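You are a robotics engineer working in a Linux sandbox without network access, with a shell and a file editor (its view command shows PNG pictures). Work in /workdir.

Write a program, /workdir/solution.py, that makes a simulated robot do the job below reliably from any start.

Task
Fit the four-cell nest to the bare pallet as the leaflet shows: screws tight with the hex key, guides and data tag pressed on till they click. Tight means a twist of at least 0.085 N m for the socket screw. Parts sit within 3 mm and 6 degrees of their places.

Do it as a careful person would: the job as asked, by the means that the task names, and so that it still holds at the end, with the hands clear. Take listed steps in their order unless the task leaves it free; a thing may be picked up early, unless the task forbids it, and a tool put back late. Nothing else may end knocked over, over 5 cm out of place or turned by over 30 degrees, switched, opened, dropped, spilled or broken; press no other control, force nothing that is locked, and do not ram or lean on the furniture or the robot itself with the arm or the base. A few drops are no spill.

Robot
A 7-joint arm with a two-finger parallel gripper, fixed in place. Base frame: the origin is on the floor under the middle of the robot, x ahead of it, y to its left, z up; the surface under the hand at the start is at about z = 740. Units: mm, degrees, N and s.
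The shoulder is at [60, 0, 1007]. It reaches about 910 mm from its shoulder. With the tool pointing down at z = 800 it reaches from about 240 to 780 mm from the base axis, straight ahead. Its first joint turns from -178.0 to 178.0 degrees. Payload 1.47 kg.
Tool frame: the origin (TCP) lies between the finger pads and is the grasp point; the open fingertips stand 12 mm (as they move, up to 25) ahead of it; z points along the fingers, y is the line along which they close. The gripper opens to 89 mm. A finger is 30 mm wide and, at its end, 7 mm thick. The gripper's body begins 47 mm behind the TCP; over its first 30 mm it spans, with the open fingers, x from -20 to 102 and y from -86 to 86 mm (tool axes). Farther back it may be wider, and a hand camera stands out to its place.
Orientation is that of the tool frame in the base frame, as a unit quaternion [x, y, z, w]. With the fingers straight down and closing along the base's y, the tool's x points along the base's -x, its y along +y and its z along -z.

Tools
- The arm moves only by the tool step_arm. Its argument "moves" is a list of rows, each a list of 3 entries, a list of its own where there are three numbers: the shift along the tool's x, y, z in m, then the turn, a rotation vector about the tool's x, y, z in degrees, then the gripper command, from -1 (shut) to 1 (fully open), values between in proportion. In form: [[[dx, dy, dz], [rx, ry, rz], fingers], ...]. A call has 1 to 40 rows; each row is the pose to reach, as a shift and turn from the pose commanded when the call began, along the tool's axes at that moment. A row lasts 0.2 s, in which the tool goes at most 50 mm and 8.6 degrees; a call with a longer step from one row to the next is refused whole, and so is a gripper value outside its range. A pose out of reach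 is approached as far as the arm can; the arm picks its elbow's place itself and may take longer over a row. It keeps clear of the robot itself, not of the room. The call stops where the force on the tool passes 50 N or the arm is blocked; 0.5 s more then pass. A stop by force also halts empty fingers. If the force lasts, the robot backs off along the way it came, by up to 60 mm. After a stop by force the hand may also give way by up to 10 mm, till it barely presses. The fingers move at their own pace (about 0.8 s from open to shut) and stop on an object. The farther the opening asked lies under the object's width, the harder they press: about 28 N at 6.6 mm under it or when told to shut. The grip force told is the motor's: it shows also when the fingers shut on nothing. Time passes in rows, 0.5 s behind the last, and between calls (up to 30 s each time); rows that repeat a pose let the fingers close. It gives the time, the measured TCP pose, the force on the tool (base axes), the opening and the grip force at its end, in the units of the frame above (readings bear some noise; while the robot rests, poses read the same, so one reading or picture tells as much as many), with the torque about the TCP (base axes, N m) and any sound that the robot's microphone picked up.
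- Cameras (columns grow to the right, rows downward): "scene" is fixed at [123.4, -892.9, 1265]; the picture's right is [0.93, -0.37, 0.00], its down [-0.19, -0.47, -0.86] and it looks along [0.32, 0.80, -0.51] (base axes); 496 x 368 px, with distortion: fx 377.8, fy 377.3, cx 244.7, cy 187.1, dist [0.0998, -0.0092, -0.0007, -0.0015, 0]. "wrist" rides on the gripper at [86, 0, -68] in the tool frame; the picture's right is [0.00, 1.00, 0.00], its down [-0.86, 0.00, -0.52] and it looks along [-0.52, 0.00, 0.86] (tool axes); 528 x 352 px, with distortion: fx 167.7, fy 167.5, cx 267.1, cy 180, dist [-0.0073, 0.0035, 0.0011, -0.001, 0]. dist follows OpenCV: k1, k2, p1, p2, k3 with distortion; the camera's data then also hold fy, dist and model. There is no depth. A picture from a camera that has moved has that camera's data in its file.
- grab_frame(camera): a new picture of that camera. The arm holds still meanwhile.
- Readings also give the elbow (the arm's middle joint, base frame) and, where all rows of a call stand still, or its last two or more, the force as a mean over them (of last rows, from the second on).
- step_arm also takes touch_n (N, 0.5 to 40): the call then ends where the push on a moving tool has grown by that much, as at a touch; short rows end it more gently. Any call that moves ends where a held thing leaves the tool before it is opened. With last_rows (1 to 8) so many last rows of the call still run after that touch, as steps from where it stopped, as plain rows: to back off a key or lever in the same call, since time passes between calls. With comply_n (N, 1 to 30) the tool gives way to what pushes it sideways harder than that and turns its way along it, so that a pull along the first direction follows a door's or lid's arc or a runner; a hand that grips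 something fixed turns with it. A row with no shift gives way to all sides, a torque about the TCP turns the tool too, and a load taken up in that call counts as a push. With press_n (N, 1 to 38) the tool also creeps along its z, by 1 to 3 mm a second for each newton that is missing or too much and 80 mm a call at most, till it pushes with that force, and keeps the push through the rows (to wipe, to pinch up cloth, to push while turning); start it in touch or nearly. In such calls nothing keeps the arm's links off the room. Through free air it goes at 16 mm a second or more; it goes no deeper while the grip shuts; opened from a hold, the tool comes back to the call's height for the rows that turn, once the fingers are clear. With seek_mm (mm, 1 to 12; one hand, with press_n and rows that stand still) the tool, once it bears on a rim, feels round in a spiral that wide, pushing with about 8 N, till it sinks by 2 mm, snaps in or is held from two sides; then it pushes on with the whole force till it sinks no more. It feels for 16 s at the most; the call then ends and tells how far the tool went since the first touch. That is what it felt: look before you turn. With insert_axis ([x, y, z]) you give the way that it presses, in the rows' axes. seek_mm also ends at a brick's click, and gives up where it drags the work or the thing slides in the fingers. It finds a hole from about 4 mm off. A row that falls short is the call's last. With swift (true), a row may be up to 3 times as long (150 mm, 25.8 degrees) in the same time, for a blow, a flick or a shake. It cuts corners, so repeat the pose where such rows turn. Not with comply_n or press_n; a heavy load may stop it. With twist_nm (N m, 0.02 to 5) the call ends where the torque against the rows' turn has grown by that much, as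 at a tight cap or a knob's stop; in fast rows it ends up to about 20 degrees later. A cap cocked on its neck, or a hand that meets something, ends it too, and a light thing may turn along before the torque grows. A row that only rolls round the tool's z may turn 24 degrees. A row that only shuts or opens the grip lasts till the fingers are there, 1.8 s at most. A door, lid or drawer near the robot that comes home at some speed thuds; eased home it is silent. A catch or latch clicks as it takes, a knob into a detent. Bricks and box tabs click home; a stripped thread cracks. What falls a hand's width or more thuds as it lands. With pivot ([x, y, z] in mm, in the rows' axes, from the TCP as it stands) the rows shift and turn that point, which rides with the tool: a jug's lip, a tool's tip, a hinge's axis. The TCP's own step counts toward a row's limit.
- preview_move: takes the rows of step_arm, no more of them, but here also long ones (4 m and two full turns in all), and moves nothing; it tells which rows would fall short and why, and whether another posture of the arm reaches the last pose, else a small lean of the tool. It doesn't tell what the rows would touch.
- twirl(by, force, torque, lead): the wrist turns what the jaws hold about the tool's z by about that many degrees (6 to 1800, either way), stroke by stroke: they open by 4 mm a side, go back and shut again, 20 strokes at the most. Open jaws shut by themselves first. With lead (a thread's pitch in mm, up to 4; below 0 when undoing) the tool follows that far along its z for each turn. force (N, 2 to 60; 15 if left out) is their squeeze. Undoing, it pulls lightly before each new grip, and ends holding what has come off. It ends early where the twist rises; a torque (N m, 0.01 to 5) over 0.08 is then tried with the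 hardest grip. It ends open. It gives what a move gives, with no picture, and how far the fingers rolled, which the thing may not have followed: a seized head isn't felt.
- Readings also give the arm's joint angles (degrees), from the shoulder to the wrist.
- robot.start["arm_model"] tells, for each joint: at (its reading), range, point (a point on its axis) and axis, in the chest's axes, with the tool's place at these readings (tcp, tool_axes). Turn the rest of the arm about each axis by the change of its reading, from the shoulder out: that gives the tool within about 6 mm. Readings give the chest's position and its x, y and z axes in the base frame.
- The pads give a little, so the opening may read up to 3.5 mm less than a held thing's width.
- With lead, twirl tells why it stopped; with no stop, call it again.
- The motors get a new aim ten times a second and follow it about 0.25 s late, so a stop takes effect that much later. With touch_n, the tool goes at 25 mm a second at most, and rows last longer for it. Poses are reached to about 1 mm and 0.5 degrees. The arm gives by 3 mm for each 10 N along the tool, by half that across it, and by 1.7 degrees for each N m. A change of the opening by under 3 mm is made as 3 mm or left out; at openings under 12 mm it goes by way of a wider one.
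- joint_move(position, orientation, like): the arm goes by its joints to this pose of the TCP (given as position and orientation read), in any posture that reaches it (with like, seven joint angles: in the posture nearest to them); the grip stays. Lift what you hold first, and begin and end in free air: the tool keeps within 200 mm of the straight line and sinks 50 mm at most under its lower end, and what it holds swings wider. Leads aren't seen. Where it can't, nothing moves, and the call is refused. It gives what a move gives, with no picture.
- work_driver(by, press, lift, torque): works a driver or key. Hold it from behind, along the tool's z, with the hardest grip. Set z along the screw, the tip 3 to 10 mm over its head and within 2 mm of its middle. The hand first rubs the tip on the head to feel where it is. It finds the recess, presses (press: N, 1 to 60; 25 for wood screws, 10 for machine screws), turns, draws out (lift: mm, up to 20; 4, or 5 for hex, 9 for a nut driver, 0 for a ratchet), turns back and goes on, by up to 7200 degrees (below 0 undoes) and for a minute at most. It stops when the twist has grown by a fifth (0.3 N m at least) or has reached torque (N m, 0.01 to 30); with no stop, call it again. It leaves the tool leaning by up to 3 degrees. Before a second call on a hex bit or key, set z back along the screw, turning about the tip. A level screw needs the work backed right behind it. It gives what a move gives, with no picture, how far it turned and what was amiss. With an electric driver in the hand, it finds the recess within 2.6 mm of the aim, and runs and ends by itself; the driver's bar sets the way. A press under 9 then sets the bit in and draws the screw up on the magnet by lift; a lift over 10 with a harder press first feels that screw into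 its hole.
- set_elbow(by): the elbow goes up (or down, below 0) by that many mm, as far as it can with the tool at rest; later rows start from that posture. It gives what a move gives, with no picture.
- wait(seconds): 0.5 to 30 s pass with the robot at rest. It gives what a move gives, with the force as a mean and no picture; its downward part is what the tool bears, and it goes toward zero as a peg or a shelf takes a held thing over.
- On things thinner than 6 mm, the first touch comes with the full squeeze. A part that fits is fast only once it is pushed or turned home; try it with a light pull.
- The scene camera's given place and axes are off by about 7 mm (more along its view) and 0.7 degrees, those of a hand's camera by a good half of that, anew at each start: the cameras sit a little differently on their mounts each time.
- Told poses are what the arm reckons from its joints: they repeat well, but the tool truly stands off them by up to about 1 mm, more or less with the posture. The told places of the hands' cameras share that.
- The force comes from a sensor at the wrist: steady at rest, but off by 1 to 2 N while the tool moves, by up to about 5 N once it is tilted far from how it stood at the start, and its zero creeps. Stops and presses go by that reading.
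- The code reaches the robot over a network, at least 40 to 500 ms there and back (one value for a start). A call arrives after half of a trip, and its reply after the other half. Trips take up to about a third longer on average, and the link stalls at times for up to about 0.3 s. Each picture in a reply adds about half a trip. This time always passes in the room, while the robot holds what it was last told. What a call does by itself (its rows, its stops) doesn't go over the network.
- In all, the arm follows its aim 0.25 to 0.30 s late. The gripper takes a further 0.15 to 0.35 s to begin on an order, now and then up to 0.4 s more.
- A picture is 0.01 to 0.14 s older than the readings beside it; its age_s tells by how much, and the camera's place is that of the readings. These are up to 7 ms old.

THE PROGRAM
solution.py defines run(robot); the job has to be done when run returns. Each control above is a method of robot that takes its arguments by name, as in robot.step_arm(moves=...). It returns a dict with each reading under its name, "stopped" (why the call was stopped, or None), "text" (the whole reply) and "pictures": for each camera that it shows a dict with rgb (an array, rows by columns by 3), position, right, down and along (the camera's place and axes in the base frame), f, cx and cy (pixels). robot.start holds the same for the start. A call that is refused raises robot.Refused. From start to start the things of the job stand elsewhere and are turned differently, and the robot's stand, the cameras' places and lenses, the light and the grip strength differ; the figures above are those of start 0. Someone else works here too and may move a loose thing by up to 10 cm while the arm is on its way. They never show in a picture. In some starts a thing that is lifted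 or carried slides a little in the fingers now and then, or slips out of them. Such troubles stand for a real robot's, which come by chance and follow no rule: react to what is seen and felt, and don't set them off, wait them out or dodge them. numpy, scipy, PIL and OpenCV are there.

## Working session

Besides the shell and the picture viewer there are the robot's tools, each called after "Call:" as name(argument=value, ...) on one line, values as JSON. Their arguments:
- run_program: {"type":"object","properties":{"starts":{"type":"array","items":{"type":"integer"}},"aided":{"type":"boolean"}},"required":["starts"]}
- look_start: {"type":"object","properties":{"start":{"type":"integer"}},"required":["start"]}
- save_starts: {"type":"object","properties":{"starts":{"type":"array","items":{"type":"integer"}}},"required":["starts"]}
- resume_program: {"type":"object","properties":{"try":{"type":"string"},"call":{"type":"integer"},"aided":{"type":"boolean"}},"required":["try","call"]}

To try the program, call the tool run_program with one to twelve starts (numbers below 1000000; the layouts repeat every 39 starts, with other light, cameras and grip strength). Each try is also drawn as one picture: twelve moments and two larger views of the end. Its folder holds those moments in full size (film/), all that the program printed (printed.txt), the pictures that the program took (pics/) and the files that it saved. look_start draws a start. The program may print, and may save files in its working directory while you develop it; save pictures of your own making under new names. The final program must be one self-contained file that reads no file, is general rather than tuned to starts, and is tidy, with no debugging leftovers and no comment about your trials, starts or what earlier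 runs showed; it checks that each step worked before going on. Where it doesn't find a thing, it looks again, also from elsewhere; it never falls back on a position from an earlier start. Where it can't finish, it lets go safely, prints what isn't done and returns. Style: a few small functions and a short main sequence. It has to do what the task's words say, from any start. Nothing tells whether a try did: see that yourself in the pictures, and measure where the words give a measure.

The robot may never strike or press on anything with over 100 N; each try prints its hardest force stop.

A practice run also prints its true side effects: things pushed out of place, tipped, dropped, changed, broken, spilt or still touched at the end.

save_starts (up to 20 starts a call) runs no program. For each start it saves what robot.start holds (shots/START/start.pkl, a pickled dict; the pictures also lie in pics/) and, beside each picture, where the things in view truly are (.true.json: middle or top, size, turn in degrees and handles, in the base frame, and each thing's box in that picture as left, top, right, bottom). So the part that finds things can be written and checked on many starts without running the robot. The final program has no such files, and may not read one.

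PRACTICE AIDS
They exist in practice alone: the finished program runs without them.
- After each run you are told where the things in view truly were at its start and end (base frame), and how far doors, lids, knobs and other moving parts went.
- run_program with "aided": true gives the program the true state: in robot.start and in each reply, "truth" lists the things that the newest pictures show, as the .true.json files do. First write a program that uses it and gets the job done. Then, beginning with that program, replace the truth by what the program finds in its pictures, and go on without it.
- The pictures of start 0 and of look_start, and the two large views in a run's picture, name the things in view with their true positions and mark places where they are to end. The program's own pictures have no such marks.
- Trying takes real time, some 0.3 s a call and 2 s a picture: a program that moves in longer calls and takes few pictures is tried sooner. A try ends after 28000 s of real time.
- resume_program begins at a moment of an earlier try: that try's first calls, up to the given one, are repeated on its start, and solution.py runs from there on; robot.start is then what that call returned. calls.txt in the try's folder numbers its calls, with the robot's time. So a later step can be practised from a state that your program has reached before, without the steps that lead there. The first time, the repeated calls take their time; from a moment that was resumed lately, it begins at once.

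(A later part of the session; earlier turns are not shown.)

```bash
cd /workdir && cat src/j_handling.py
```

```text
# ---------------------------------------------------------------- handling a part

PULL = 21.0             # N, less than what makes a part slide in the fingers
PECKS = [(0, 0), (1.3, 0), (-1.3, 0), (0, 1.2), (0, -1.2), (1.5, 1.3), (-1.5, -1.3), (1.5, -1.3), (-1.5, 1.3),
         (2.6, 0), (-2.6, 0), (0, 2.4), (0, -2.4), (3.9, 0), (-3.9, 0)]


class Handler(Stock):
    """The single actions on parts."""

    def __init__(self, arm):
        super().__init__(arm)
        self.taken_by = None    # the plan by which the held part was taken
        self.tried = None       # the tool pose that was last made for
        self.doubted = 0 * Z    # where a last look before a grasp has called for a closer one

    def hover(self, tool, joints, height=APPROACH, opening=None):
        """Go to a pose above the tool pose, in a posture like the given one; far out, it may be a little lower."""
        self.tried = tool
        aboves = [self.arm.away(tool, height - less) for less in (0, 6, 12, 18)]
        joints, strain = self.arm.model.solve(aboves, joints)
        i = np.isfinite(strain).argmax()
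        if not np.isfinite(strain[i]):
            raise Trouble('the pose is out of reach')
        self.arm.travel(aboves[i], self.obstacles(), joints[i], opening)

    def feel_down(self, tool, beyond):
        """Go down to the tool pose and a little beyond; returns how far above it something was touched, or None."""
        arm = self.arm
        if arm.aim[2, 3] > tool[2, 3] + 9 and not arm.move(arm.away(tool, 5), stride=5, touch=4):
            return arm.tool[2, 3] - tool[2, 3]
        return None if arm.move(arm.away(tool, -beyond), stride=1.5, touch=2) else arm.tool[2, 3] - tool[2, 3]

    def reach_down(self, tool):
        """Bring the empty hand down to a pose; fingertips that go close to the ground feel for it."""
        arm = self.arm
        drops = np.arange(0, 3, 0.1)
        sunk = hand_boxes(arm.opening).at(np.array([raised(tool, -drop) for drop in drops])).gap(self.supports()) < 0
        room = drops[sunk.argmax()] if sunk.any() else None
        touched = self.feel_down(tool, 0 if room is None else room + 2)
        if touched is not None and touched > (1.5 if room is None else 2.5 - room):
            raise Trouble('something is in the way of the fingers')
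        if room is not None:
            arm.move(tool if touched is None else raised(tool, touched + room))

    def take(self, part, plan):
        arm = self.arm
        tool = plan.start @ plan.hold
        self.hover(tool, plan.joints[0], opening=plan.opening)
        view = arm.look()
        seen = self.fit_near(part, [view])
        in_view = len(outline(view, part.kind, part.pose, self.blockers(part))[0]) > 30
        amiss = seen.match < 0.25 or seen.match > 0.5 and distance(seen.place, part.place) > 3
        if in_view and amiss and distance(part.place, self.doubted) > 2:
            self.doubted, self.tried = part.place, None
            raise Trouble(f'the {part.kind.name} seems to have moved')
        self.reach_down(tool)
        arm.grip(0)
        if not (abs(arm.width - plan.width) < 2.5 if plan.firm else 2 < arm.width < plan.width + 4):
            arm.grip(plan.opening)
            raise Trouble(f'the {part.kind.name} is not properly between the fingers')
        self.loose.remove(part)
        self.taken_by, arm.load, arm.held_width = plan, Part(part.kind, inverse(plan.hold)), arm.width
        if part.depth_in_hole(self.supports()) and not self.draw_out(tool):
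            self.loose.append(part)
            self.let_go()
            raise Trouble(f'the {part.kind.name} sticks in its hole')
        arm.move(raised(tool, APPROACH), stride=20)

    def draw_out(self, tool):
        """Lift the held part in its hole; where it is wedged, with a steady pull. Returns whether it comes."""
        arm = self.arm
        if arm.move(raised(tool, 14), stride=3, touch=12):
            return True
        for _ in range(20):
            arm.press(-PULL, 8)
            if arm.tool[2, 3] > tool[2, 3] + 20:
                return True
        arm.move(arm.tool)
        return False

    def let_go(self):
        arm = self.arm
        arm.load = None
        arm.grip(min(arm.width + 8, FULL_OPENING))
        arm.rise(APPROACH, stride=15)

    def lay_down(self, goal, joints):
        """Put the held part down in a resting pose, which may be in a hole."""
        part = Part(self.arm.load.kind, goal)
        depth = part.depth_in_hole(self.supports())
        if depth:
            part.pose = set_upright(goal, part.pivot(self.supports()))
            if not self.insert(part.pose, joints, depth):
                raise Trouble(f'the {part.kind.name} does not go into its hole')
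        else:
            tool = goal @ inverse(self.arm.load.pose)
            self.hover(tool, joints)
            self.feel_down(tool, 3)
        self.loose.append(part)
        self.let_go()

    def insert(self, goal, joints, entry):
        """Lower the held part to its goal, by entry into its holes or onto its pins. Returns whether it went in."""
        arm = self.arm
        self.hover(goal @ inverse(arm.load.pose), joints, max(APPROACH, entry + 25))
        self.check_hold()
        tool = goal @ inverse(arm.load.pose)
        arm.move(raised(tool, min(entry + 14, arm.aim[2, 3] - tool[2, 3])))
        if self.feel_down(raised(tool, entry), 4) is not None and not self.find_way_in():
            return False
        if arm.tool[2, 3] > tool[2, 3] + 1:
            arm.move(raised(arm.aim, tool[2, 3] - 1 - arm.aim[2, 3]), stride=2.5, touch=3)
        if arm.load.kind is SCREW and arm.tool[2, 3] > tool[2, 3] + 3:      # it leans in the fingers: set it straight
            arm.move(raised(tool, arm.tool[2, 3] + 0.5 - tool[2, 3]), stride=1)
            arm.move(raised(tool, -1), stride=2.5, touch=3)
        if arm.load.kind is not SCREW:
            arm.press(8)
        return arm.tool[2, 3] - tool[2, 3] < max(3.5, entry - 5)

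    def find_way_in(self):
        """With the held part on a rim, feel for the way in. A part that would turn in the fingers is not dragged."""
        arm = self.arm
        rim = arm.tool
        across = unit(np.cross(rim[:3, 1], Z))
        for i, (x, y) in enumerate(PECKS if arm.load.kind in (SCREW, KEY) else PECKS[:1]):
            if i:
                there = pose(x * across + y * rim[:3, 1]) @ rim
                arm.move(raised(arm.aim, 3), raised(there, 3), stride=3)
                if self.feel_down(there, 4) is None:
                    return True
            arm.press(5, 0.6)
            if arm.tool[2, 3] < rim[2, 3] - 2.5:
                return True
        if arm.load.kind not in (SCREW, KEY):
            arm.press(10, seek_mm=4)
        return arm.tool[2, 3] < rim[2, 3] - 2.5

    def check_hold(self):
        """Notice where the held part has slid or turned in the fingers."""
        arm = self.arm
        if abs(arm.width - arm.held_width) > 3:
            raise Trouble(f'the {arm.load.kind.name} has shifted in the fingers')
        if arm.load.kind is KEY and not hides_shaft(inverse(arm.load.pose)):
            view = arm.look()
            view.hand = view.hand.grown(-1.5)
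            T, (x, y, z, _) = view.tool @ arm.load.pose, view.tool[:3].T
            in_pads = yielding([x, y / 3, z], [x / 3, y], apply(view.tool, 12 * Z) - T[:3, 3])
            fits = [fit_outline(KEY, pose(slide * z) @ T, [view], self.blockers(), in_pads) for slide in (0, 7, 14)]
            seen = max(fits, key=lambda part: part.match)
            if seen.match > 0.5:
                arm.load.pose = inverse(view.tool) @ seen.pose

    def press_home(self, part, force):
        """Press on the top of a part with shut fingers."""
        arm = self.arm
        top = apply(part.pose, (0, 0, part.kind.points[:, 2].max()))
        turns = np.array([tool_axes(side, tilt) for side in range(0, 360, 30) for tilt in (0, -20)])
        tools = pose(top) @ turns @ pose((0, 0, -fingertip(0)))
        joints, strain = arm.model.solve(raised(tools, APPROACH))
        costs = (strain + self.scene(part).penalty(hand_boxes(0), tools) + angle_between(tools[:, :3, 2], -Z) / 4
                 + np.abs(joints - arm.joints).max(1) / 100)
        i = costs.argmin()
        if not np.isfinite(costs[i]):
            raise Trouble(f'the top of the {part.kind.name} is out of reach')
        self.hover(tools[i], joints[i], opening=0)
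        arm.move(raised(tools[i], 16))
        self.feel_down(tools[i], 3)
        arm.press(force, 2.4)
        arm.rise(APPROACH)
        if arm.clearance(arm.joints[None], self.obstacles(), 0, FULL_OPENING)[0] > 3:
            arm.grip(FULL_OPENING)

    def shove(self, part, push):
        arm = self.arm
        self.hover(push.start, push.joints, opening=push.opening)
        touched = self.feel_down(push.start, 4)
        if touched is not None and touched > 3:
            raise Trouble('something is in the way of the fingers')
        height = (touched or 0) + (-1.2 if push.on_shank else 1.2 * (touched is not None))
        arm.move(raised(push.start, height))
        arm.move(raised(push.end, height), stride=5, touch=10)
        way = (arm.tool[:3, 3] - push.start[:3, 3]) * [1, 1, 0]
        part.pose = pose(way * max(0, 1 - 3 / np.linalg.norm(way))) @ part.pose
        arm.move(raised(pose(-2 * unit(way)) @ arm.aim, 3), raised(push.start, 3), raised(push.start, APPROACH), stride=20)
```

```bash
cd /workdir && cat src/k_job.py src/z_main.py
```

```text
# ---------------------------------------------------------------- the job

ATTEMPTS = 30
SCREW_RISE = 5.0        # how far a screw stands up before it is turned in
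KEY_REACH = 98.0        # from the TCP to the tip of the held key
KEY_PRESS = 5.2         # N
TIGHT = 0.15            # N m
FIRST_ROLL = -160.0     # the wrist's angle at the start of a stroke
STROKE = np.r_[0, 0, 0, np.linspace(0, 307, 14)]    # five flats of the key, and its play in the socket
STROKES = 28
SOCKET_AIMS = [apply(turn(Z * side), (reach, 0, 0)) for reach, sides in
               ((0, [0, 0]), (1.2, [0, 120, 240, 60, 180, 300]), (0, [0]), (2.2, range(30, 360, 45))) for side in sides]
STAGING_SPOTS = [(-165, -70), (-165, 70), (150, -85), (150, 85)]
RAIL_SPOTS = [(0, 0), (-150, -45), (150, -45), (-198, -70), (-198, 70), (198, -70), (-150, -99), (150, -99)]
SPARE_SPOTS = [(x, y) for x in (-290, -370) for y in (-130, -40, 50)] + [(x, -185) for x in range(-200, 401, 100)]


@dataclass(eq=False)
class Slot:
    """A place where a part belongs."""
    kind: Kind
    pose: np.ndarray
    entry: float            # how far above it the part meets its holes or pins
    needs_click: bool = False
    play: float = 5.5       # by how much the part may lean

    def goals(self):
        """Poses to let the part go in, and their costs; a screw may slide down the rest of the way."""
        heights = {0: 0.0, 7: 0.2, 11: 0.5, 15: 1.2} if self.kind is SCREW else {0: 0.0}
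        poses = [alike(self.kind, raised(self.pose, height)) for height in heights]
        return np.vstack(poses), np.repeat(list(heights.values()), len(poses[0]))

    def holds(self, part):
        """Whether the part sits in the slot; the key may lean and spin a little."""
        foot = (0, 0, self.kind.points[:, 2].min())
        lean, spin = (angle_between(part.pose[:3, i], self.pose[:3, i]) for i in (2, 0))
        spin = 0 if self.kind.is_round else min(spin, 180 - spin) / (3 if self.kind is KEY else 1)
        return (part.kind is self.kind and part.match > 0.45 and max(lean, spin) < self.play
                and distance(apply(part.pose, foot), apply(self.pose, foot)) < 2.2)


def good_rests(kind):
    return [rest for rest in kind.rests if rest is not INVERTED]


def righting_turns(rail):
    """Turns that stand a rail on an edge, from which it tips a quarter turn nearer to upright."""
    up = rail.pose[2, 2]
    return [UPRIGHT] if up > 0.8 else [42 * X, -42 * X] if up > -0.7 else [118 * X, -118 * X]


class Job(Handler):
    """The steps of the job."""

    def __init__(self, arm):
        super().__init__(arm)
        self.pushes = []

    def slots(self, kind, spots, level, entry, needs_click=False):
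        return [Slot(kind, self.pallet @ pose((x, y, level + kind.seat)), entry, needs_click) for x, y in spots]

    def persist(self, step, *arguments):
        """Repeat a step till it tells that it is done."""
        for _ in range(ATTEMPTS):
            self.tried = None
            try:
                if step(*arguments):
                    return
            except Trouble as trouble:
                print('trying again:', trouble)
                if self.tried is not None and not isinstance(trouble, Dropped):
                    self.failures.append(self.tried)
                self.recover(trouble)
        raise Stuck('many attempts have failed')

    def put_back(self):
        """Lay a part that is still held down where it came from, or failing that on a free spot."""
        arm = self.arm
        for _ in range(2):
            try:
                return arm.load and self.lay_down(self.taken_by.start, self.taken_by.joints[0])
            except Dropped:
                raise
            except Trouble as trouble:
                print('while putting back:', trouble)
                arm.rise(APPROACH, stride=15)
        self.set_aside()

    def set_aside(self):
        """Lay the held part down on a free spot, as the present hold allows."""
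        arm, kind = self.arm, self.arm.load.kind
        attitudes = [rotation_between(self.pallet, self.taken_by.start)] * (kind is not KEY)
        poses = self.resting_poses(arm.load, STAGING_SPOTS + SPARE_SPOTS, kind.rests + attitudes, spin=15)
        tools = poses @ inverse(arm.load.pose)
        tilts = angle_between(tools[:, :3, 2], -Z)
        poses, tools, tilts = poses[tilts < 72], tools[tilts < 72], tilts[tilts < 72]
        if len(poses):
            joints, strain = arm.model.solve(tools)
            costs = strain + self.scene().penalty(hand_boxes(arm.width, arm.width + 8), tools) + tilts / 30
            if np.isfinite(costs.min()):
                return self.lay_down(poses[costs.argmin()], joints[costs.argmin()])
        raise Trouble(f'there is no place to put the {kind.name} down')

    def recover(self, trouble):
        """Get the hand clear and empty, and find what has been dropped."""
        arm = self.arm
        for _ in range(0 if self.leaflet is None else 2):
            try:
                place = arm.tool[:3, 3]
                if arm.clearance(arm.joints[None], self.obstacles())[0] < 20:
                    arm.rise(APPROACH, stride=15)
                if isinstance(trouble, Dropped):
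                    self.look_for_missing(place)
                return self.put_back()
            except Trouble as further:
                print('while recovering:', further)
                trouble = further

    def withdraw(self):
        """Put down what is still held, or failing that let go of it just over the bench, and take the hand away."""
        arm = self.arm
        with contextlib.suppress(Trouble):
            self.put_back()
        with contextlib.suppress(Trouble):
            if arm.load is not None:
                arm.move(raised(arm.aim, self.bench_top - arm.aim[2, 3]), stride=10, touch=3)
                self.let_go()
        with contextlib.suppress(Trouble):
            arm.rise(100)

    def resting_poses(self, part, spots, turns, spin=180):
        """Poses with the given turns in which the part can be laid down on those of the spots that are free."""
        kind, supports, poses = part.kind, self.supports(), []
        places = apply(self.pallet, [(x, y, 0) for x, y in spots])
        places[:, 2] = supports.top(places)
        core = np.clip(0.8 * kind.points, [-18, -50, -50], [18, 50, 50])
        rests = np.array([turn(Z * yaw) @ rest for yaw in range(0, 360, 30) for rest in kind.laid(turns)])
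        for place in places[np.isfinite(places[:, 2])]:
            laid = pose(place, self.pallet[:3, :3]) @ rests
            free = kind.boxes.at(laid).gap(self.obstacles(part).above(place[2] + 1.5)) > 13
            poses += [alike(kind, T, spin) for T in laid[free] if supports.top(apply(T, core)).min() > place[2] - 1]
        return np.vstack([np.zeros((0, 4, 4))] + poses)

    def plan(self, part, goals, *without, **options):
        return plan_move(self.arm.model, part.kind, (alike(part.kind, part.pose), 0), goals, self.scene(part, *without), **options)

    def move_part(self, part, plan):
        self.take(part, plan)
        self.lay_down(plan.goal, plan.joints[1])

    def plan_to_rest(self, part, spots, turns, *without):
        poses = self.resting_poses(part, spots, turns)
        return self.plan(part, (poses, 0), *without, firm=False) if len(poses) else None

    def plan_staging(self, part, slot):
        """A move that lays the part down so that it can be taken to its slot from there, or None."""
        def onward(poses):
            return plan_move(self.arm.model, part.kind, (poses, 0), slot.goals(), self.scene(part))

        if part.kind is RAIL:
            return self.plan_to_rest(part, RAIL_SPOTS + SPARE_SPOTS, righting_turns(part))
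        ways = []
        for rest in good_rests(part.kind):
            poses = self.resting_poses(part, STAGING_SPOTS + SPARE_SPOTS[:3], [rest])
            first = self.plan(part, (poses, 0), firm=False) if len(poses) else None
            second = first and onward(alike(part.kind, first.goal))
            if first and not second:
                second = onward(poses)
                better = second and self.plan(part, (alike(part.kind, second.start), 0), firm=False)
                if not better:
                    ways.append((np.random.uniform(20, 30) + 5 * (second is None), first))
                first = better
            if first:
                ways.append((first.cost + second.cost, first))
        return min(ways, key=lambda way: way[0], default=(0, None))[1]

    def clear_away(self, part):
        """Move a part that is in the way to a spare spot. Returns whether there was a way."""
        if part.is_standing_key():
            self.fit(max(self.key_holes(), key=lambda hole: distance(hole.pose[:3, 3], part.place)))
            return True
        part = self.inspect(part)
        plan = self.plan_to_rest(part, SPARE_SPOTS, good_rests(part.kind))
        if plan:
            self.move_part(part, plan)
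        return plan is not None

    def rearrange(self, part, slot):
        """Do one thing towards being able to take the part to its slot."""
        plan = self.plan_staging(part, slot)
        if plan is not None:
            return self.move_part(part, plan)
        gaps = {other: other.boxes().gap(part.boxes(), 90.0) for other in self.loose if other is not part}
        neighbours = sorted((other for other in gaps if gaps[other] < 90), key=gaps.get)
        for other in neighbours[:3]:
            if self.plan_to_rest(part, STAGING_SPOTS, good_rests(part.kind), other) and self.clear_away(other):
                return
        push = plan_push(self.arm.model, part, heading(self.pallet[:3, 0]), self.scene(part), self.pushes)
        if push is not None:
            self.pushes.append(push)
            return self.shove(part, push)
        if not any(map(self.clear_away, neighbours)):
            raise Trouble(f'there is no way to take the {part.kind.name}')

    def choose(self, slot):
        """The loose part that is easiest to take to the slot."""
        if not any(part.kind is slot.kind for part in self.loose):
            self.look_for_missing(slot.pose[:3, 3], slot.kind)
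        parts = [part for part in self.loose if part.kind is slot.kind]
        if not parts:
            raise Trouble(f'no {slot.kind.name} is to be seen')
        best, limit = min(parts, key=lambda part: distance(part.place, self.arm.tool[:3, 3])), np.inf
        for part in parts if len(parts) > 1 else []:
            plan = self.plan(part, slot.goals(), limit=limit)
            if plan is not None:
                best, limit = part, plan.cost
        return best

    def advance(self, slot):
        """Do one thing towards filling the slot. Returns whether it is filled."""
        kind = slot.kind
        self.put_back()
        for part in self.loose:
            if slot.holds(part):
                return self.settle_in(slot, part)
        room = kind.boxes.at(slot.pose).grown(2) + kind.boxes.at(raised(slot.pose, slot.entry)).grown(2)
        for part in self.loose:
            if part.kind is not kind and part.boxes().gap(room) < 0:
                self.clear_away(part)
                return False
        in_slot = [part for part in self.loose if part.kind is kind and part.boxes().gap(room) < 0]
        part = self.inspect(in_slot[0] if in_slot else self.choose(slot))
        plan = self.plan(part, slot.goals())
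        if plan is None:
            self.rearrange(part, slot)
            return False
        self.take(part, plan)
        clicks = self.arm.clicks
        if not self.insert(plan.goal, plan.joints[1], slot.entry - (plan.goal[2, 3] - slot.pose[2, 3])):
            raise Trouble(f'the {kind.name} does not go in')
        slot.needs_click &= self.arm.clicks == clicks
        self.let_go()
        return self.settle_in(slot, None)

    def settle_in(self, slot, known):
        """See that the part sits in the slot, and press it home where it has to click."""
        arm = self.arm
        part = Part(slot.kind, slot.pose)
        self.loose = [other for other in self.loose if other is not known] + [part]
        if slot.needs_click:
            clicks = arm.clicks
            self.press_home(part, 35)
            slot.needs_click = arm.clicks == clicks
        seen = self.fit_near(part, [arm.look()])
        if not slot.holds(seen):
            seen = self.fit_near(part, self.close_views(part.place, self.obstacles(), self.blockers(part)))
        if not slot.holds(seen):
            self.look_round(part.place, self.blockers(part))
            return False
        if slot.kind is KEY:
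            part.pose = seen.pose
        elif not slot.needs_click:
            self.loose.remove(part)
            self.fitted.append(part)
        return not slot.needs_click

    def fit(self, slot):
        self.persist(self.advance, slot)

    def key_stand(self):
        return Slot(KEY, self.rack @ KEY_STAND, STAND_DEPTH)

    def key_holes(self):
        """The small holes of the rack, in which the key can stand for a while."""
        return [Slot(KEY, self.rack @ pose((x, y, 0)) @ KEY_STAND, 14, play=12) for x, y, _, radius in RACK_DOTS if radius < 3.5]

    def plan_driving(self, key, start, goal):
        """The plan to take the key deep in the fingers and in line with them."""
        leans = np.array([0 * X, 2 * X, -2 * X, 2 * Y, -2 * Y] * 2)
        holds = np.array([pose((0, 0, KEY_TIP[2] + KEY_REACH)) @ tool_axes(side) @ turn(lean)
                          for side, lean in zip(np.repeat((0, 180), 5), leans)])
        joints, strain = self.arm.model.solve(raised(start @ holds, APPROACH))
        costs = strain + distance(leans, 0) + self.scene(key).penalty(hand_boxes(18, 33), start @ holds)
        i = costs.argmin()
        return Plan(costs[i], 18, 33, start, goal, holds[i], (joints[i], joints[i]), True)

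    def take_key(self):
        """Take the key for driving: from its stand or, where that is too far off, by way of a nearer hole."""
        places = [self.key_stand()] + self.key_holes()
        key = self.choose(places[0])
        place = min(places, key=lambda slot: self.plan_driving(key, slot.pose, slot.pose).cost
                    + 2 * (slot is not places[0]) + 3 * (not slot.holds(key)))
        if not place.holds(key):
            self.fit(place)
        key = self.inspect(self.choose(place))
        if not place.holds(key):
            raise Trouble('the key does not stand in its place')
        self.take(key, self.plan_driving(key, key.pose, place.pose))
        self.taken_by.start = place.pose

    def key_tip(self):
        """Where the tip of the held key is in the tool's frame. A key that has shifted much has to be taken anew."""
        self.check_hold()
        tip = apply(self.arm.load.pose, KEY_TIP)
        if abs(tip[0]) > 5 or not -6 < tip[2] - KEY_REACH < 9:
            raise Trouble('the key has shifted in the fingers')
        return tip

    def is_tight(self, tip, free_twist):
        """Turn the key on slowly and read the twist, then ease it."""
        arm = self.arm
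        for _ in range(4):
            arm.rub([arm.aim @ turn(Z * roll) for roll in (4, 8, 9, 9)], KEY_PRESS, pivot=tip.tolist())
            twist = arm.twist - free_twist
            if twist > TIGHT:
                break
        for _ in range(8):
            if arm.twist - free_twist > 0.03:
                arm.move(arm.aim @ turn(-Z * 4))
        return twist > TIGHT

    def tighten(self, slot):
        """Turn the screw of a slot in with the key, stroke by stroke, till it is tight."""
        arm = self.arm
        if arm.load is None:
            self.take_key()
        over = pose(apply(slot.pose, (0, 0, 17)) + KEY_REACH * Z) @ tool_axes(0)
        (joints,), _ = arm.model.solve(raised(over, 30))
        over, joints[6] = over @ turn(Z * (FIRST_ROLL - joints[6])), FIRST_ROLL
        self.hover(over, joints, 30)
        free_twist, aims, lowest = arm.twist, itertools.cycle(SOCKET_AIMS), np.inf
        aim = next(aims)
        for count in range(STROKES):
            tip = self.key_tip()
            on_head = pose(aim) @ over @ pose(KEY_REACH * Z - tip)
            arm.move(raised(on_head, 3), stride=10)
            stopped = arm.rub([arm.aim @ turn(Z * roll) for roll in STROKE], KEY_PRESS, twist_nm=TIGHT, pivot=tip.tolist())
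            tight = stopped and self.is_tight(tip, free_twist)
            height = arm.tool[2, 3] - on_head[2, 3]
            arm.move(raised(arm.aim, 6), raised(arm.aim, 30 - height), stride=10)
            if tight:
                screw = min(self.fitted, key=lambda part: distance(part.place, slot.pose[:3, 3]))
                screw.pose = raised(slot.pose, -SCREW_RISE)
                return True
            if count >= 5 and height > lowest - 0.3:
                aim = next(aims)
            lowest = min(lowest, height) if count >= 4 else np.inf
            arm.swing(joints, raised(over, 30))
        raise Trouble('the screw does not get tight')


def steps(job):
    """The leaflet's steps in their order: what each is called, the job's method for it and what that works on."""
    rails = job.slots(RAIL, RAIL_PLACES, 0, 12)
    screws = job.slots(SCREW, SCREW_HOLES, RAIL_HEIGHT + SCREW_RISE, 23)
    rest = (job.slots(GUIDE, GUIDE_PLACES, 0, 10, needs_click=True) + job.slots(POST, POST_HOLES, RAIL_HEIGHT, 12)
            + job.slots(PEG, [FOUR_CELL_HOLE], 0, 12) + job.slots(TAG, [TAG_STUD], 0, 8, needs_click=True))
    return ([(f'fit a {slot.kind.name}', job.advance, slot) for slot in rails + screws]
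            + [('tighten a screw', job.tighten, slot) for slot in screws]
            + [('put the key back', job.advance, job.key_stand())]
            + [(f'fit a {slot.kind.name}', job.advance, slot) for slot in rest]
            + [('see that the key is in its stand', job.advance, job.key_stand())])


def run(robot):
    job, left = Job(Arm(robot)), None
    try:
        job.persist(job.set_up)
        left = steps(job)
        while left:
            job.persist(*left[0][1:])
            left.pop(0)
        print('the nest is fitted')
    except Stuck as reason:
        print(f'{reason}; not done:', 'all of the job' if left is None else ', '.join(name for name, *_ in left))
    job.withdraw()
```

```bash
cd /workdir && cat src/g_station.py src/i_stock.py
```

```text
# ---------------------------------------------------------------- the station: where it is, and looking at it

# Where the camera stands (x, y, z) and what it looks at (x, y), in the pallet's frame.
CALIBRATION_VIEWS = [((150, -110, 170), (150, -30)), ((60, 0, 150), (130, 0)),
                     ((150, 80, 150), (150, 10)), ((230, 0, 190), (140, 0))]
SURVEY_VIEWS = [((40, -200, 260), (30, -110)), ((250, -200, 230), (240, -120)), ((430, -160, 230), (410, -80)),
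                ((400, 170, 230), (390, 90)), ((245, 120, 200), (245, 50)), ((0, 170, 240), (0, 90)),
                ((-380, 120, 270), (-380, 20)), ((-300, -200, 270), (-320, -110))]
NOOK_VIEWS = [((362, -110, 150), (364, -60)), ((366, -20, 190), (364, -40)), ((245, -80, 170), (245, -40)),
              ((245, 20, 170), (245, 50)), ((460, 0, 190), (420, 10)), ((340, 120, 170), (350, 80))]
FURTHER_VIEWS = [((x, y, 200), (x, y + 30)) for x, y in
                 ((500, -200), (300, -220), (100, -220), (-100, -220), (-300, -220), (-500, -200), (-500, 0), (-500, 200),
                  (-300, 200), (-260, 0), (-120, 140), (0, -40), (120, 140), (300, 220), (500, 200), (540, 0))]


class Station:
    """The fixed things on the bench."""

    def __init__(self, arm):
        self.arm = arm
        self.pallet = self.rack = self.leaflet = None
        x, y, _ = arm.model.shoulder
        self.robot_boxes = Boxes.of((x - 70, x + 70, y - 70, y + 70, 600, 1080))

    @property
    def bench_top(self):
        return self.pallet[2, 3] - PALLET_HEIGHT

    def supports(self):
        """Everything fixed that a part can lie on."""
        boxes = (PALLET_BODY + Boxes.of((-1000, 1500, -260, 800, -100, -PALLET_HEIGHT))).at(self.pallet)
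        return boxes if self.rack is None else boxes + RACK_BODY.at(self.rack)

    def surroundings(self):
        """Everything else that is fixed, and the room that is not the robot's."""
        beyond = Boxes.of((-900, -680, -400, 800, -30, 800), (600, 1500, -260, 800, -30, 110), (-900, 900, 560, 800, -30, 800))
        if self.leaflet is None:
            leaflet = Boxes.of((-330, 330, 0, 100, 0, 330)).at(self.pallet @ pose((0, 135, -30)) @ turn(-X * 25))
        else:
            leaflet = LEAFLET_BOXES.at(self.leaflet)
        return self.robot_boxes + (PALLET_PINS + beyond).at(self.pallet) + leaflet

    def ground(self, x0, x1, y0, y1):
        """A map of points on the bench and on what is fixed to it, between limits in the pallet's frame."""
        x, y = np.meshgrid(np.arange(x0, x1, CELL), np.arange(y0, y1, CELL))
        points = apply(self.pallet, np.stack([x, y, 0 * x], -1))
        points[..., 2] = np.maximum(self.supports().top(points), self.bench_top)
        return points

    def view_from(self, eyes, eye_costs, target, obstacles):
        """Bring the camera to the best of the eyes that the arm can get to, and take a picture of the target."""
        arm = self.arm
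        turns = list(itertools.product(range(0, 360, 20), (0, -20, -38)))
        tools = np.tile([tool_axes(side, tilt) for side, tilt in turns], (len(eyes), 1, 1))
        cost = (eye_costs[:, None] + np.abs(turns)[:, 1] / 60).ravel()
        eyes = np.repeat(eyes, len(turns), 0)
        tools[:, :3, 3] = eyes - tools[:, :3, :3] @ arm.mount[:3, 3]
        sight = np.einsum('ni,nij->nj', unit(target - eyes), (tools @ arm.mount)[:, :3, :3])
        off_centre = angle_between(sight, unit(Z - 0.3 * Y))
        usable = (off_centre < 30) & (sight[:, 1] < 0.08) & np.isfinite(cost)
        usable[usable] = arm.body().at(tools[usable]).gap(obstacles) > 18
        tools, cost = tools[usable], (cost + off_centre / 15)[usable]
        if len(tools):
            q, strain = arm.model.solve(tools)
            cost += np.where(arm.clearance(q, obstacles) > 15, strain, np.inf) + np.abs(q - arm.joints).max(1) / 200
        for i in [i for i in np.argsort(cost) if np.isfinite(cost[i])][:3]:
            try:
                arm.travel(tools[i], obstacles, q[i])
                return arm.look()
            except Dropped:
                raise
            except Trouble as trouble:
                print('another viewpoint is needed:', trouble)
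        raise Trouble('there is no viewpoint')

    def view_near(self, eye, target, obstacles):
        pulls = np.array([0, 50, 110, 180, -50])
        inwards = unit((self.arm.model.shoulder - eye) * [1, 1, 0])
        return self.view_from(eye + pulls[:, None] * inwards, np.abs(pulls) / 40, target, obstacles)

    def views_from(self, viewpoints, obstacles):
        """Pictures from those of the viewpoints, given in the pallet's frame, that the arm can get to."""
        views = []
        for eye, target in viewpoints:
            eye = eye + np.random.uniform(-8, 8, 3)
            try:
                views.append(self.view_near(apply(self.pallet, eye), apply(self.pallet, (*target, -20)), obstacles))
            except Trouble as trouble:
                print('a viewpoint is left out:', trouble)
        return views

    def close_views(self, target, obstacles, blockers, count=2):
        """Pictures of the target from near by and from different sides."""
        ways = np.array([apply(turn(Z * side) @ turn(Y * slant), Z) for side in range(0, 360, 30) for slant in (15, 32, 48)])
        ranges = np.repeat([140, 175, 220, 280], len(ways))
        ways = np.tile(ways, (4, 1))
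        eyes = target + ways * ranges[:, None]
        around = target + 8 * np.array([X, -X, Y, -Y]) + 4 * Z
        cost = ranges / 60 + np.array([4 * np.mean(blockers.ray_hits(eye, around) < 0.93) for eye in eyes])
        cost += np.abs(angle_between(ways, Z) - 32) / 30
        views = []
        for _ in range(count):
            views.append(self.view_from(eyes, cost, target, obstacles))
            cost = cost + np.maximum(0, 55 - angle_between(ways, unit(views[-1].eye - target))) / 8
        return views

    def search_pallet(self):
        """Find the pallet's pattern of holes, looking round the bench as far as needed."""
        view, level = self.arm.look(), BENCH_TOP + PALLET_HEIGHT
        unknown = self.robot_boxes + Boxes.of((-2000, 2000, -2000, 2000, 0, BENCH_TOP + 200))
        for reach, bearing in itertools.product((520, 380), (0, 45, -45, 22, -22, 75, -75)):
            self.pallet = find_pattern(dark_spots(view, level), PALLET_DOTS, level, spare=1)
            if self.pallet is not None:
                return
            target = apply(turn(Z * bearing), (reach, 0, level))
            view = self.view_near(apply(turn(Z * bearing), (reach + 40, 0, level + 350)), target, unknown)
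        raise Trouble('the pallet is not to be seen')

    def search_rack(self, views):
        for spare, view in itertools.product(range(3), views):
            spots = dark_spots(view, self.bench_top + RACK_DOTS[0, 2])
            spots = spots[np.abs(apply(inverse(self.pallet), spots)[:, :2] / [225, 125]).max(1) > 1]
            self.rack = find_pattern(spots, RACK_DOTS, self.bench_top, spare, 2.5, heading(self.pallet[:3, 0]))
            if self.rack is not None:
                return
        raise Trouble('the rack is not to be seen')

    def search_leaflet(self, views):
        ground = self.ground(-420, 420, 130, 420)
        ground[..., 2] = self.bench_top
        self.leaflet = find_leaflet(views, ground)
        if self.leaflet is None:
            raise Trouble('the leaflet is not to be seen')

    def feel_pallet(self):
        """Measure the height of the pallet's top with the fingertips."""
        arm = self.arm
        spot = self.pallet @ pose((140, -70, fingertip(0))) @ tool_axes(90)
        arm.travel(raised(spot, 90), self.supports() + self.surroundings(), opening=0)
        arm.move(raised(spot, 12))
        touched = not arm.move(raised(spot, -8), stride=1.5, touch=2.0)
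        height = arm.tool[2, 3] - fingertip(0)
        arm.opening = FULL_OPENING
        arm.move(raised(spot, 90))
        if not touched or abs(height - self.pallet[2, 3]) > 6:
            raise Trouble('the top of the pallet is not where it was seen')
        self.pallet[2, 3] = height

    def calibrate(self, views):
        """Fit the camera's error and the poses of pallet and rack to the holes seen in the views."""
        arm = self.arm
        mounts = np.array([inverse(view.read_tool) @ view.told for view in views])
        arm.mount = pose(np.median(mounts[:, :3, 3], 0), Rotation.from_matrix(mounts[:, :3, :3]).mean().as_matrix())
        for reach in (25.0, 0.0):
            patterns = [(self.pallet, PALLET_DOTS)] + ([] if self.rack is None else [(self.rack, RACK_DOTS)])
            seen = [(view, i, *measure_dots(view, aligned(view, frame, dots, reach), dots))
                    for view in views for i, (frame, dots) in enumerate(patterns)]

            def placed(x):
                frames = [nudged(frame, np.r_[x[6 + 3 * i:8 + 3 * i], 0, 0, 0, x[8 + 3 * i]])
                          for i, (frame, _) in enumerate(patterns)]
                return arm.correction @ nudged(np.eye(4), x[:6]), frames

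            def misfit(x):
                correction, frames = placed(x)
                errors = [(view.project(apply(frames[i], points), view.told @ correction) - pixels).ravel()
                          for view, i, points, pixels in seen]
                return np.concatenate(errors + [0.01 * x])

            fit = least_squares(misfit, np.zeros(12), loss='soft_l1', f_scale=0.3, x_scale='jac')
            arm.correction, frames = placed(fit.x)
            self.pallet, self.rack = frames[0], frames[1] if self.rack is not None else None
            for view in views:
                view.locate(arm.mount, arm.correction)
        if sum(len(points) for *_, points, _ in seen) < 14 or np.median(np.abs(fit.fun)) > 0.5:
            raise Trouble('the camera could not be calibrated')


# ---------------------------------------------------------------- keeping track of the parts

COUNTS = {RAIL: 2, KEY: 1, GUIDE: 2, TAG: 1, PEG: 1, POST: 4, SCREW: 4}
WHOLE_BENCH = (-620, 620, -260, 380)


class Stock(Station):
    """The station with the parts that lie about and those that are fitted."""

    def __init__(self, arm):
        super().__init__(arm)
        self.loose, self.fitted = [], []
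        self.gone = []          # parts that were not there at a closer look
        self.failures = []

    def supports(self):
        return sum((part.boxes() for part in self.fitted if part.kind is RAIL), super().supports())

    def scene(self, *without):
        parts = [part for part in self.loose + self.fitted if part not in without]
        boxes = [part.boxes() for part in parts if part.kind is not RAIL or part in self.loose]
        if self.missing(KEY) and (self.arm.load is None or self.arm.load.kind is not KEY):
            boxes.append(KEY.boxes.at(self.rack @ KEY_STAND).grown(3))
        return Scene(self.supports(), sum(boxes, self.surroundings()), self.failures)

    def obstacles(self, *without):
        scene = self.scene(*without)
        return scene.supports + scene.others

    def blockers(self, without=None):
        """What can hide a part from the camera."""
        boxes = [part.boxes().grown(0.5) for part in self.loose + self.fitted if part is not without]
        return sum(boxes, super().supports() + PALLET_PINS.at(self.pallet) + LEAFLET_BOXES.at(self.leaflet))

    def site(self, without=None):
        patterns = [(self.pallet, PALLET_DOTS), (self.rack, RACK_DOTS), (self.rack, np.array([(0, 0, 40)]))]
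        patterns += [(part.pose, RAIL_DOTS) for part in self.fitted if part.kind is RAIL]
        return Site(self.supports(), self.blockers(without), np.vstack([apply(frame, dots[:, :3]) for frame, dots in patterns]))

    def set_up(self):
        """Find the fixed things, calibrate the camera on them, and find the parts."""
        self.rack = self.leaflet = None
        self.search_pallet()
        self.feel_pallet()
        unknown = self.supports() + self.surroundings() + Boxes.of((230, 600, -200, 200, -30, 85)).at(self.pallet)
        views = self.views_from(CALIBRATION_VIEWS, unknown)
        self.calibrate(views)
        views += self.views_from(SURVEY_VIEWS, unknown)
        self.search_rack(views)
        self.calibrate(views)
        self.search_leaflet(views)
        self.search(views, WHOLE_BENCH)
        return True

    def missing(self, kind):
        return COUNTS[kind] - sum(part.kind is kind for part in self.loose + self.fitted)

    def find(self, kind, views, limits):
        """Parts of a kind that are not known yet. What is seen where a close look found nothing counts for less."""
        if kind is RAIL:
            known = [part for part in self.loose + self.fitted if part.kind is RAIL]
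            rails = find_rails(known, views, self.bench_top + np.array([0, PALLET_HEIGHT]), self.blockers())
            if rails:
                return rails
        if kind is KEY:
            key = self.fit_near(Part(KEY, self.rack @ KEY_STAND), views)
            if key.match > 0.45:
                return [key]
        gone = [part.place for part in self.gone if part.kind is kind]
        parts = find_coloured(kind, self.missing(kind) + len(gone[:3]), views, self.ground(*limits), self.site())
        for part in parts:
            part.match -= 0.15 * sum(distance(part.place, place) < 20 for place in gone)
        return sorted([part for part in parts if part.match > 0.45], key=lambda part: -part.match)[:self.missing(kind)]

    def search(self, views, limits):
        for kind in COUNTS:
            if views and self.missing(kind) > 0:
                self.loose += self.find(kind, views, limits)

    def limits_round(self, place, reach):
        (x0, x1, y0, y1), (x, y, _) = WHOLE_BENCH, apply(inverse(self.pallet), place)
        x, y = np.clip(x, x0, x1), np.clip(y, y0, y1)
        return max(x - reach, x0), min(x + reach, x1), max(y - reach, y0), min(y + reach, y1)

    def fit_near(self, part, views):
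        """The part as the views show it close to its pose. The key can lean and spin in a hole."""
        blockers = self.blockers(part)
        views = best_views(views, part.kind, part.pose, blockers)
        if part.is_upright_rail():
            return fit_rail(part.pose, views, blockers)
        if part.is_standing_key():
            in_hole = yielding(turns=(X, Y, Z), lever=part.pivot(self.supports()) * part.pose[:3, 2])
            fits = [fit_outline(KEY, part.pose @ turn(Z * spin), views, blockers, in_hole) for spin in range(-75, 76, 25)]
            return max(fits, key=lambda key: key.match - np.linalg.norm(rotation_between(key.pose, part.pose)) / 200)
        return fit_outline(part.kind, part.pose, views, blockers, RESTING, (4, 3, 2, 1.5))

    def measure(self, part, views):
        """Bring the part's pose up to date; returns False where it is no longer there."""
        if part.is_upright_rail() or part.is_standing_key():
            found = [self.fit_near(part, views)]
        else:
            site, ground = self.site(part), self.ground(*self.limits_round(part.place, part.kind.size / 2 + 20))
            found = [settle(part.kind, [part.pose], views, site)]
            found[0].match -= 0.03
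            found += find_coloured(part.kind, 1, views, ground, site)
        best = max(found, key=lambda other: other.match)
        if best.match > 0.45:
            part.pose, part.match = best.pose, best.match
        return best.match > 0.45

    def look_round(self, place, blockers):
        """Look closely at a place, and bring what is known of the parts there up to date."""
        views = self.close_views(place, self.obstacles(), blockers)
        for part in sorted(self.loose, key=lambda part: distance(part.place, place)):
            in_view = all(view.shows(part.place[None], self.blockers(part))[0] for view in views)
            away = distance(part.place, place)
            if away < 1 or in_view and away < 100 + part.kind.size / 2:
                if not self.measure(part, views) and (away < 1 or part.kind is not KEY):
                    self.loose.remove(part)
                    self.gone.append(part)
        self.search(views, self.limits_round(place, 220))

    def inspect(self, part):
        """The part as it lies now; where it has gone, the nearest of its kind is looked at."""
        for _ in range(3):
            self.look_round(part.place, self.blockers(part))
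            if part in self.loose:
                return part
            place, others = part.place, [other for other in self.loose if other.kind is part.kind]
            part = min(others, key=lambda other: distance(other.place, place), default=None)
            if part is None or distance(part.place, place) > 150:
                self.look_for_missing(place)
                break
        raise Trouble('it is no longer where it was seen')

    def look_for_missing(self, first_place, kind=None):
        """Look round a place; for a kind, go on over the whole bench till a part of it is found."""
        wanted = list(COUNTS) if kind is None else [kind]
        before = sum(map(self.missing, wanted))
        x, y, _ = apply(inverse(self.pallet), first_place)
        near = [((x + dx, y + dy, 230), (x + dx / 2, y + dy / 2)) for dx, dy in ((-80, -80), (80, -80), (0, 60))]
        rounds = [near] if kind is None else [near, NOOK_VIEWS, SURVEY_VIEWS, FURTHER_VIEWS]
        for viewpoints in rounds:
            if sum(map(self.missing, wanted)) == before > 0:
                self.search(self.views_from(viewpoints, self.obstacles()), WHOLE_BENCH)
```

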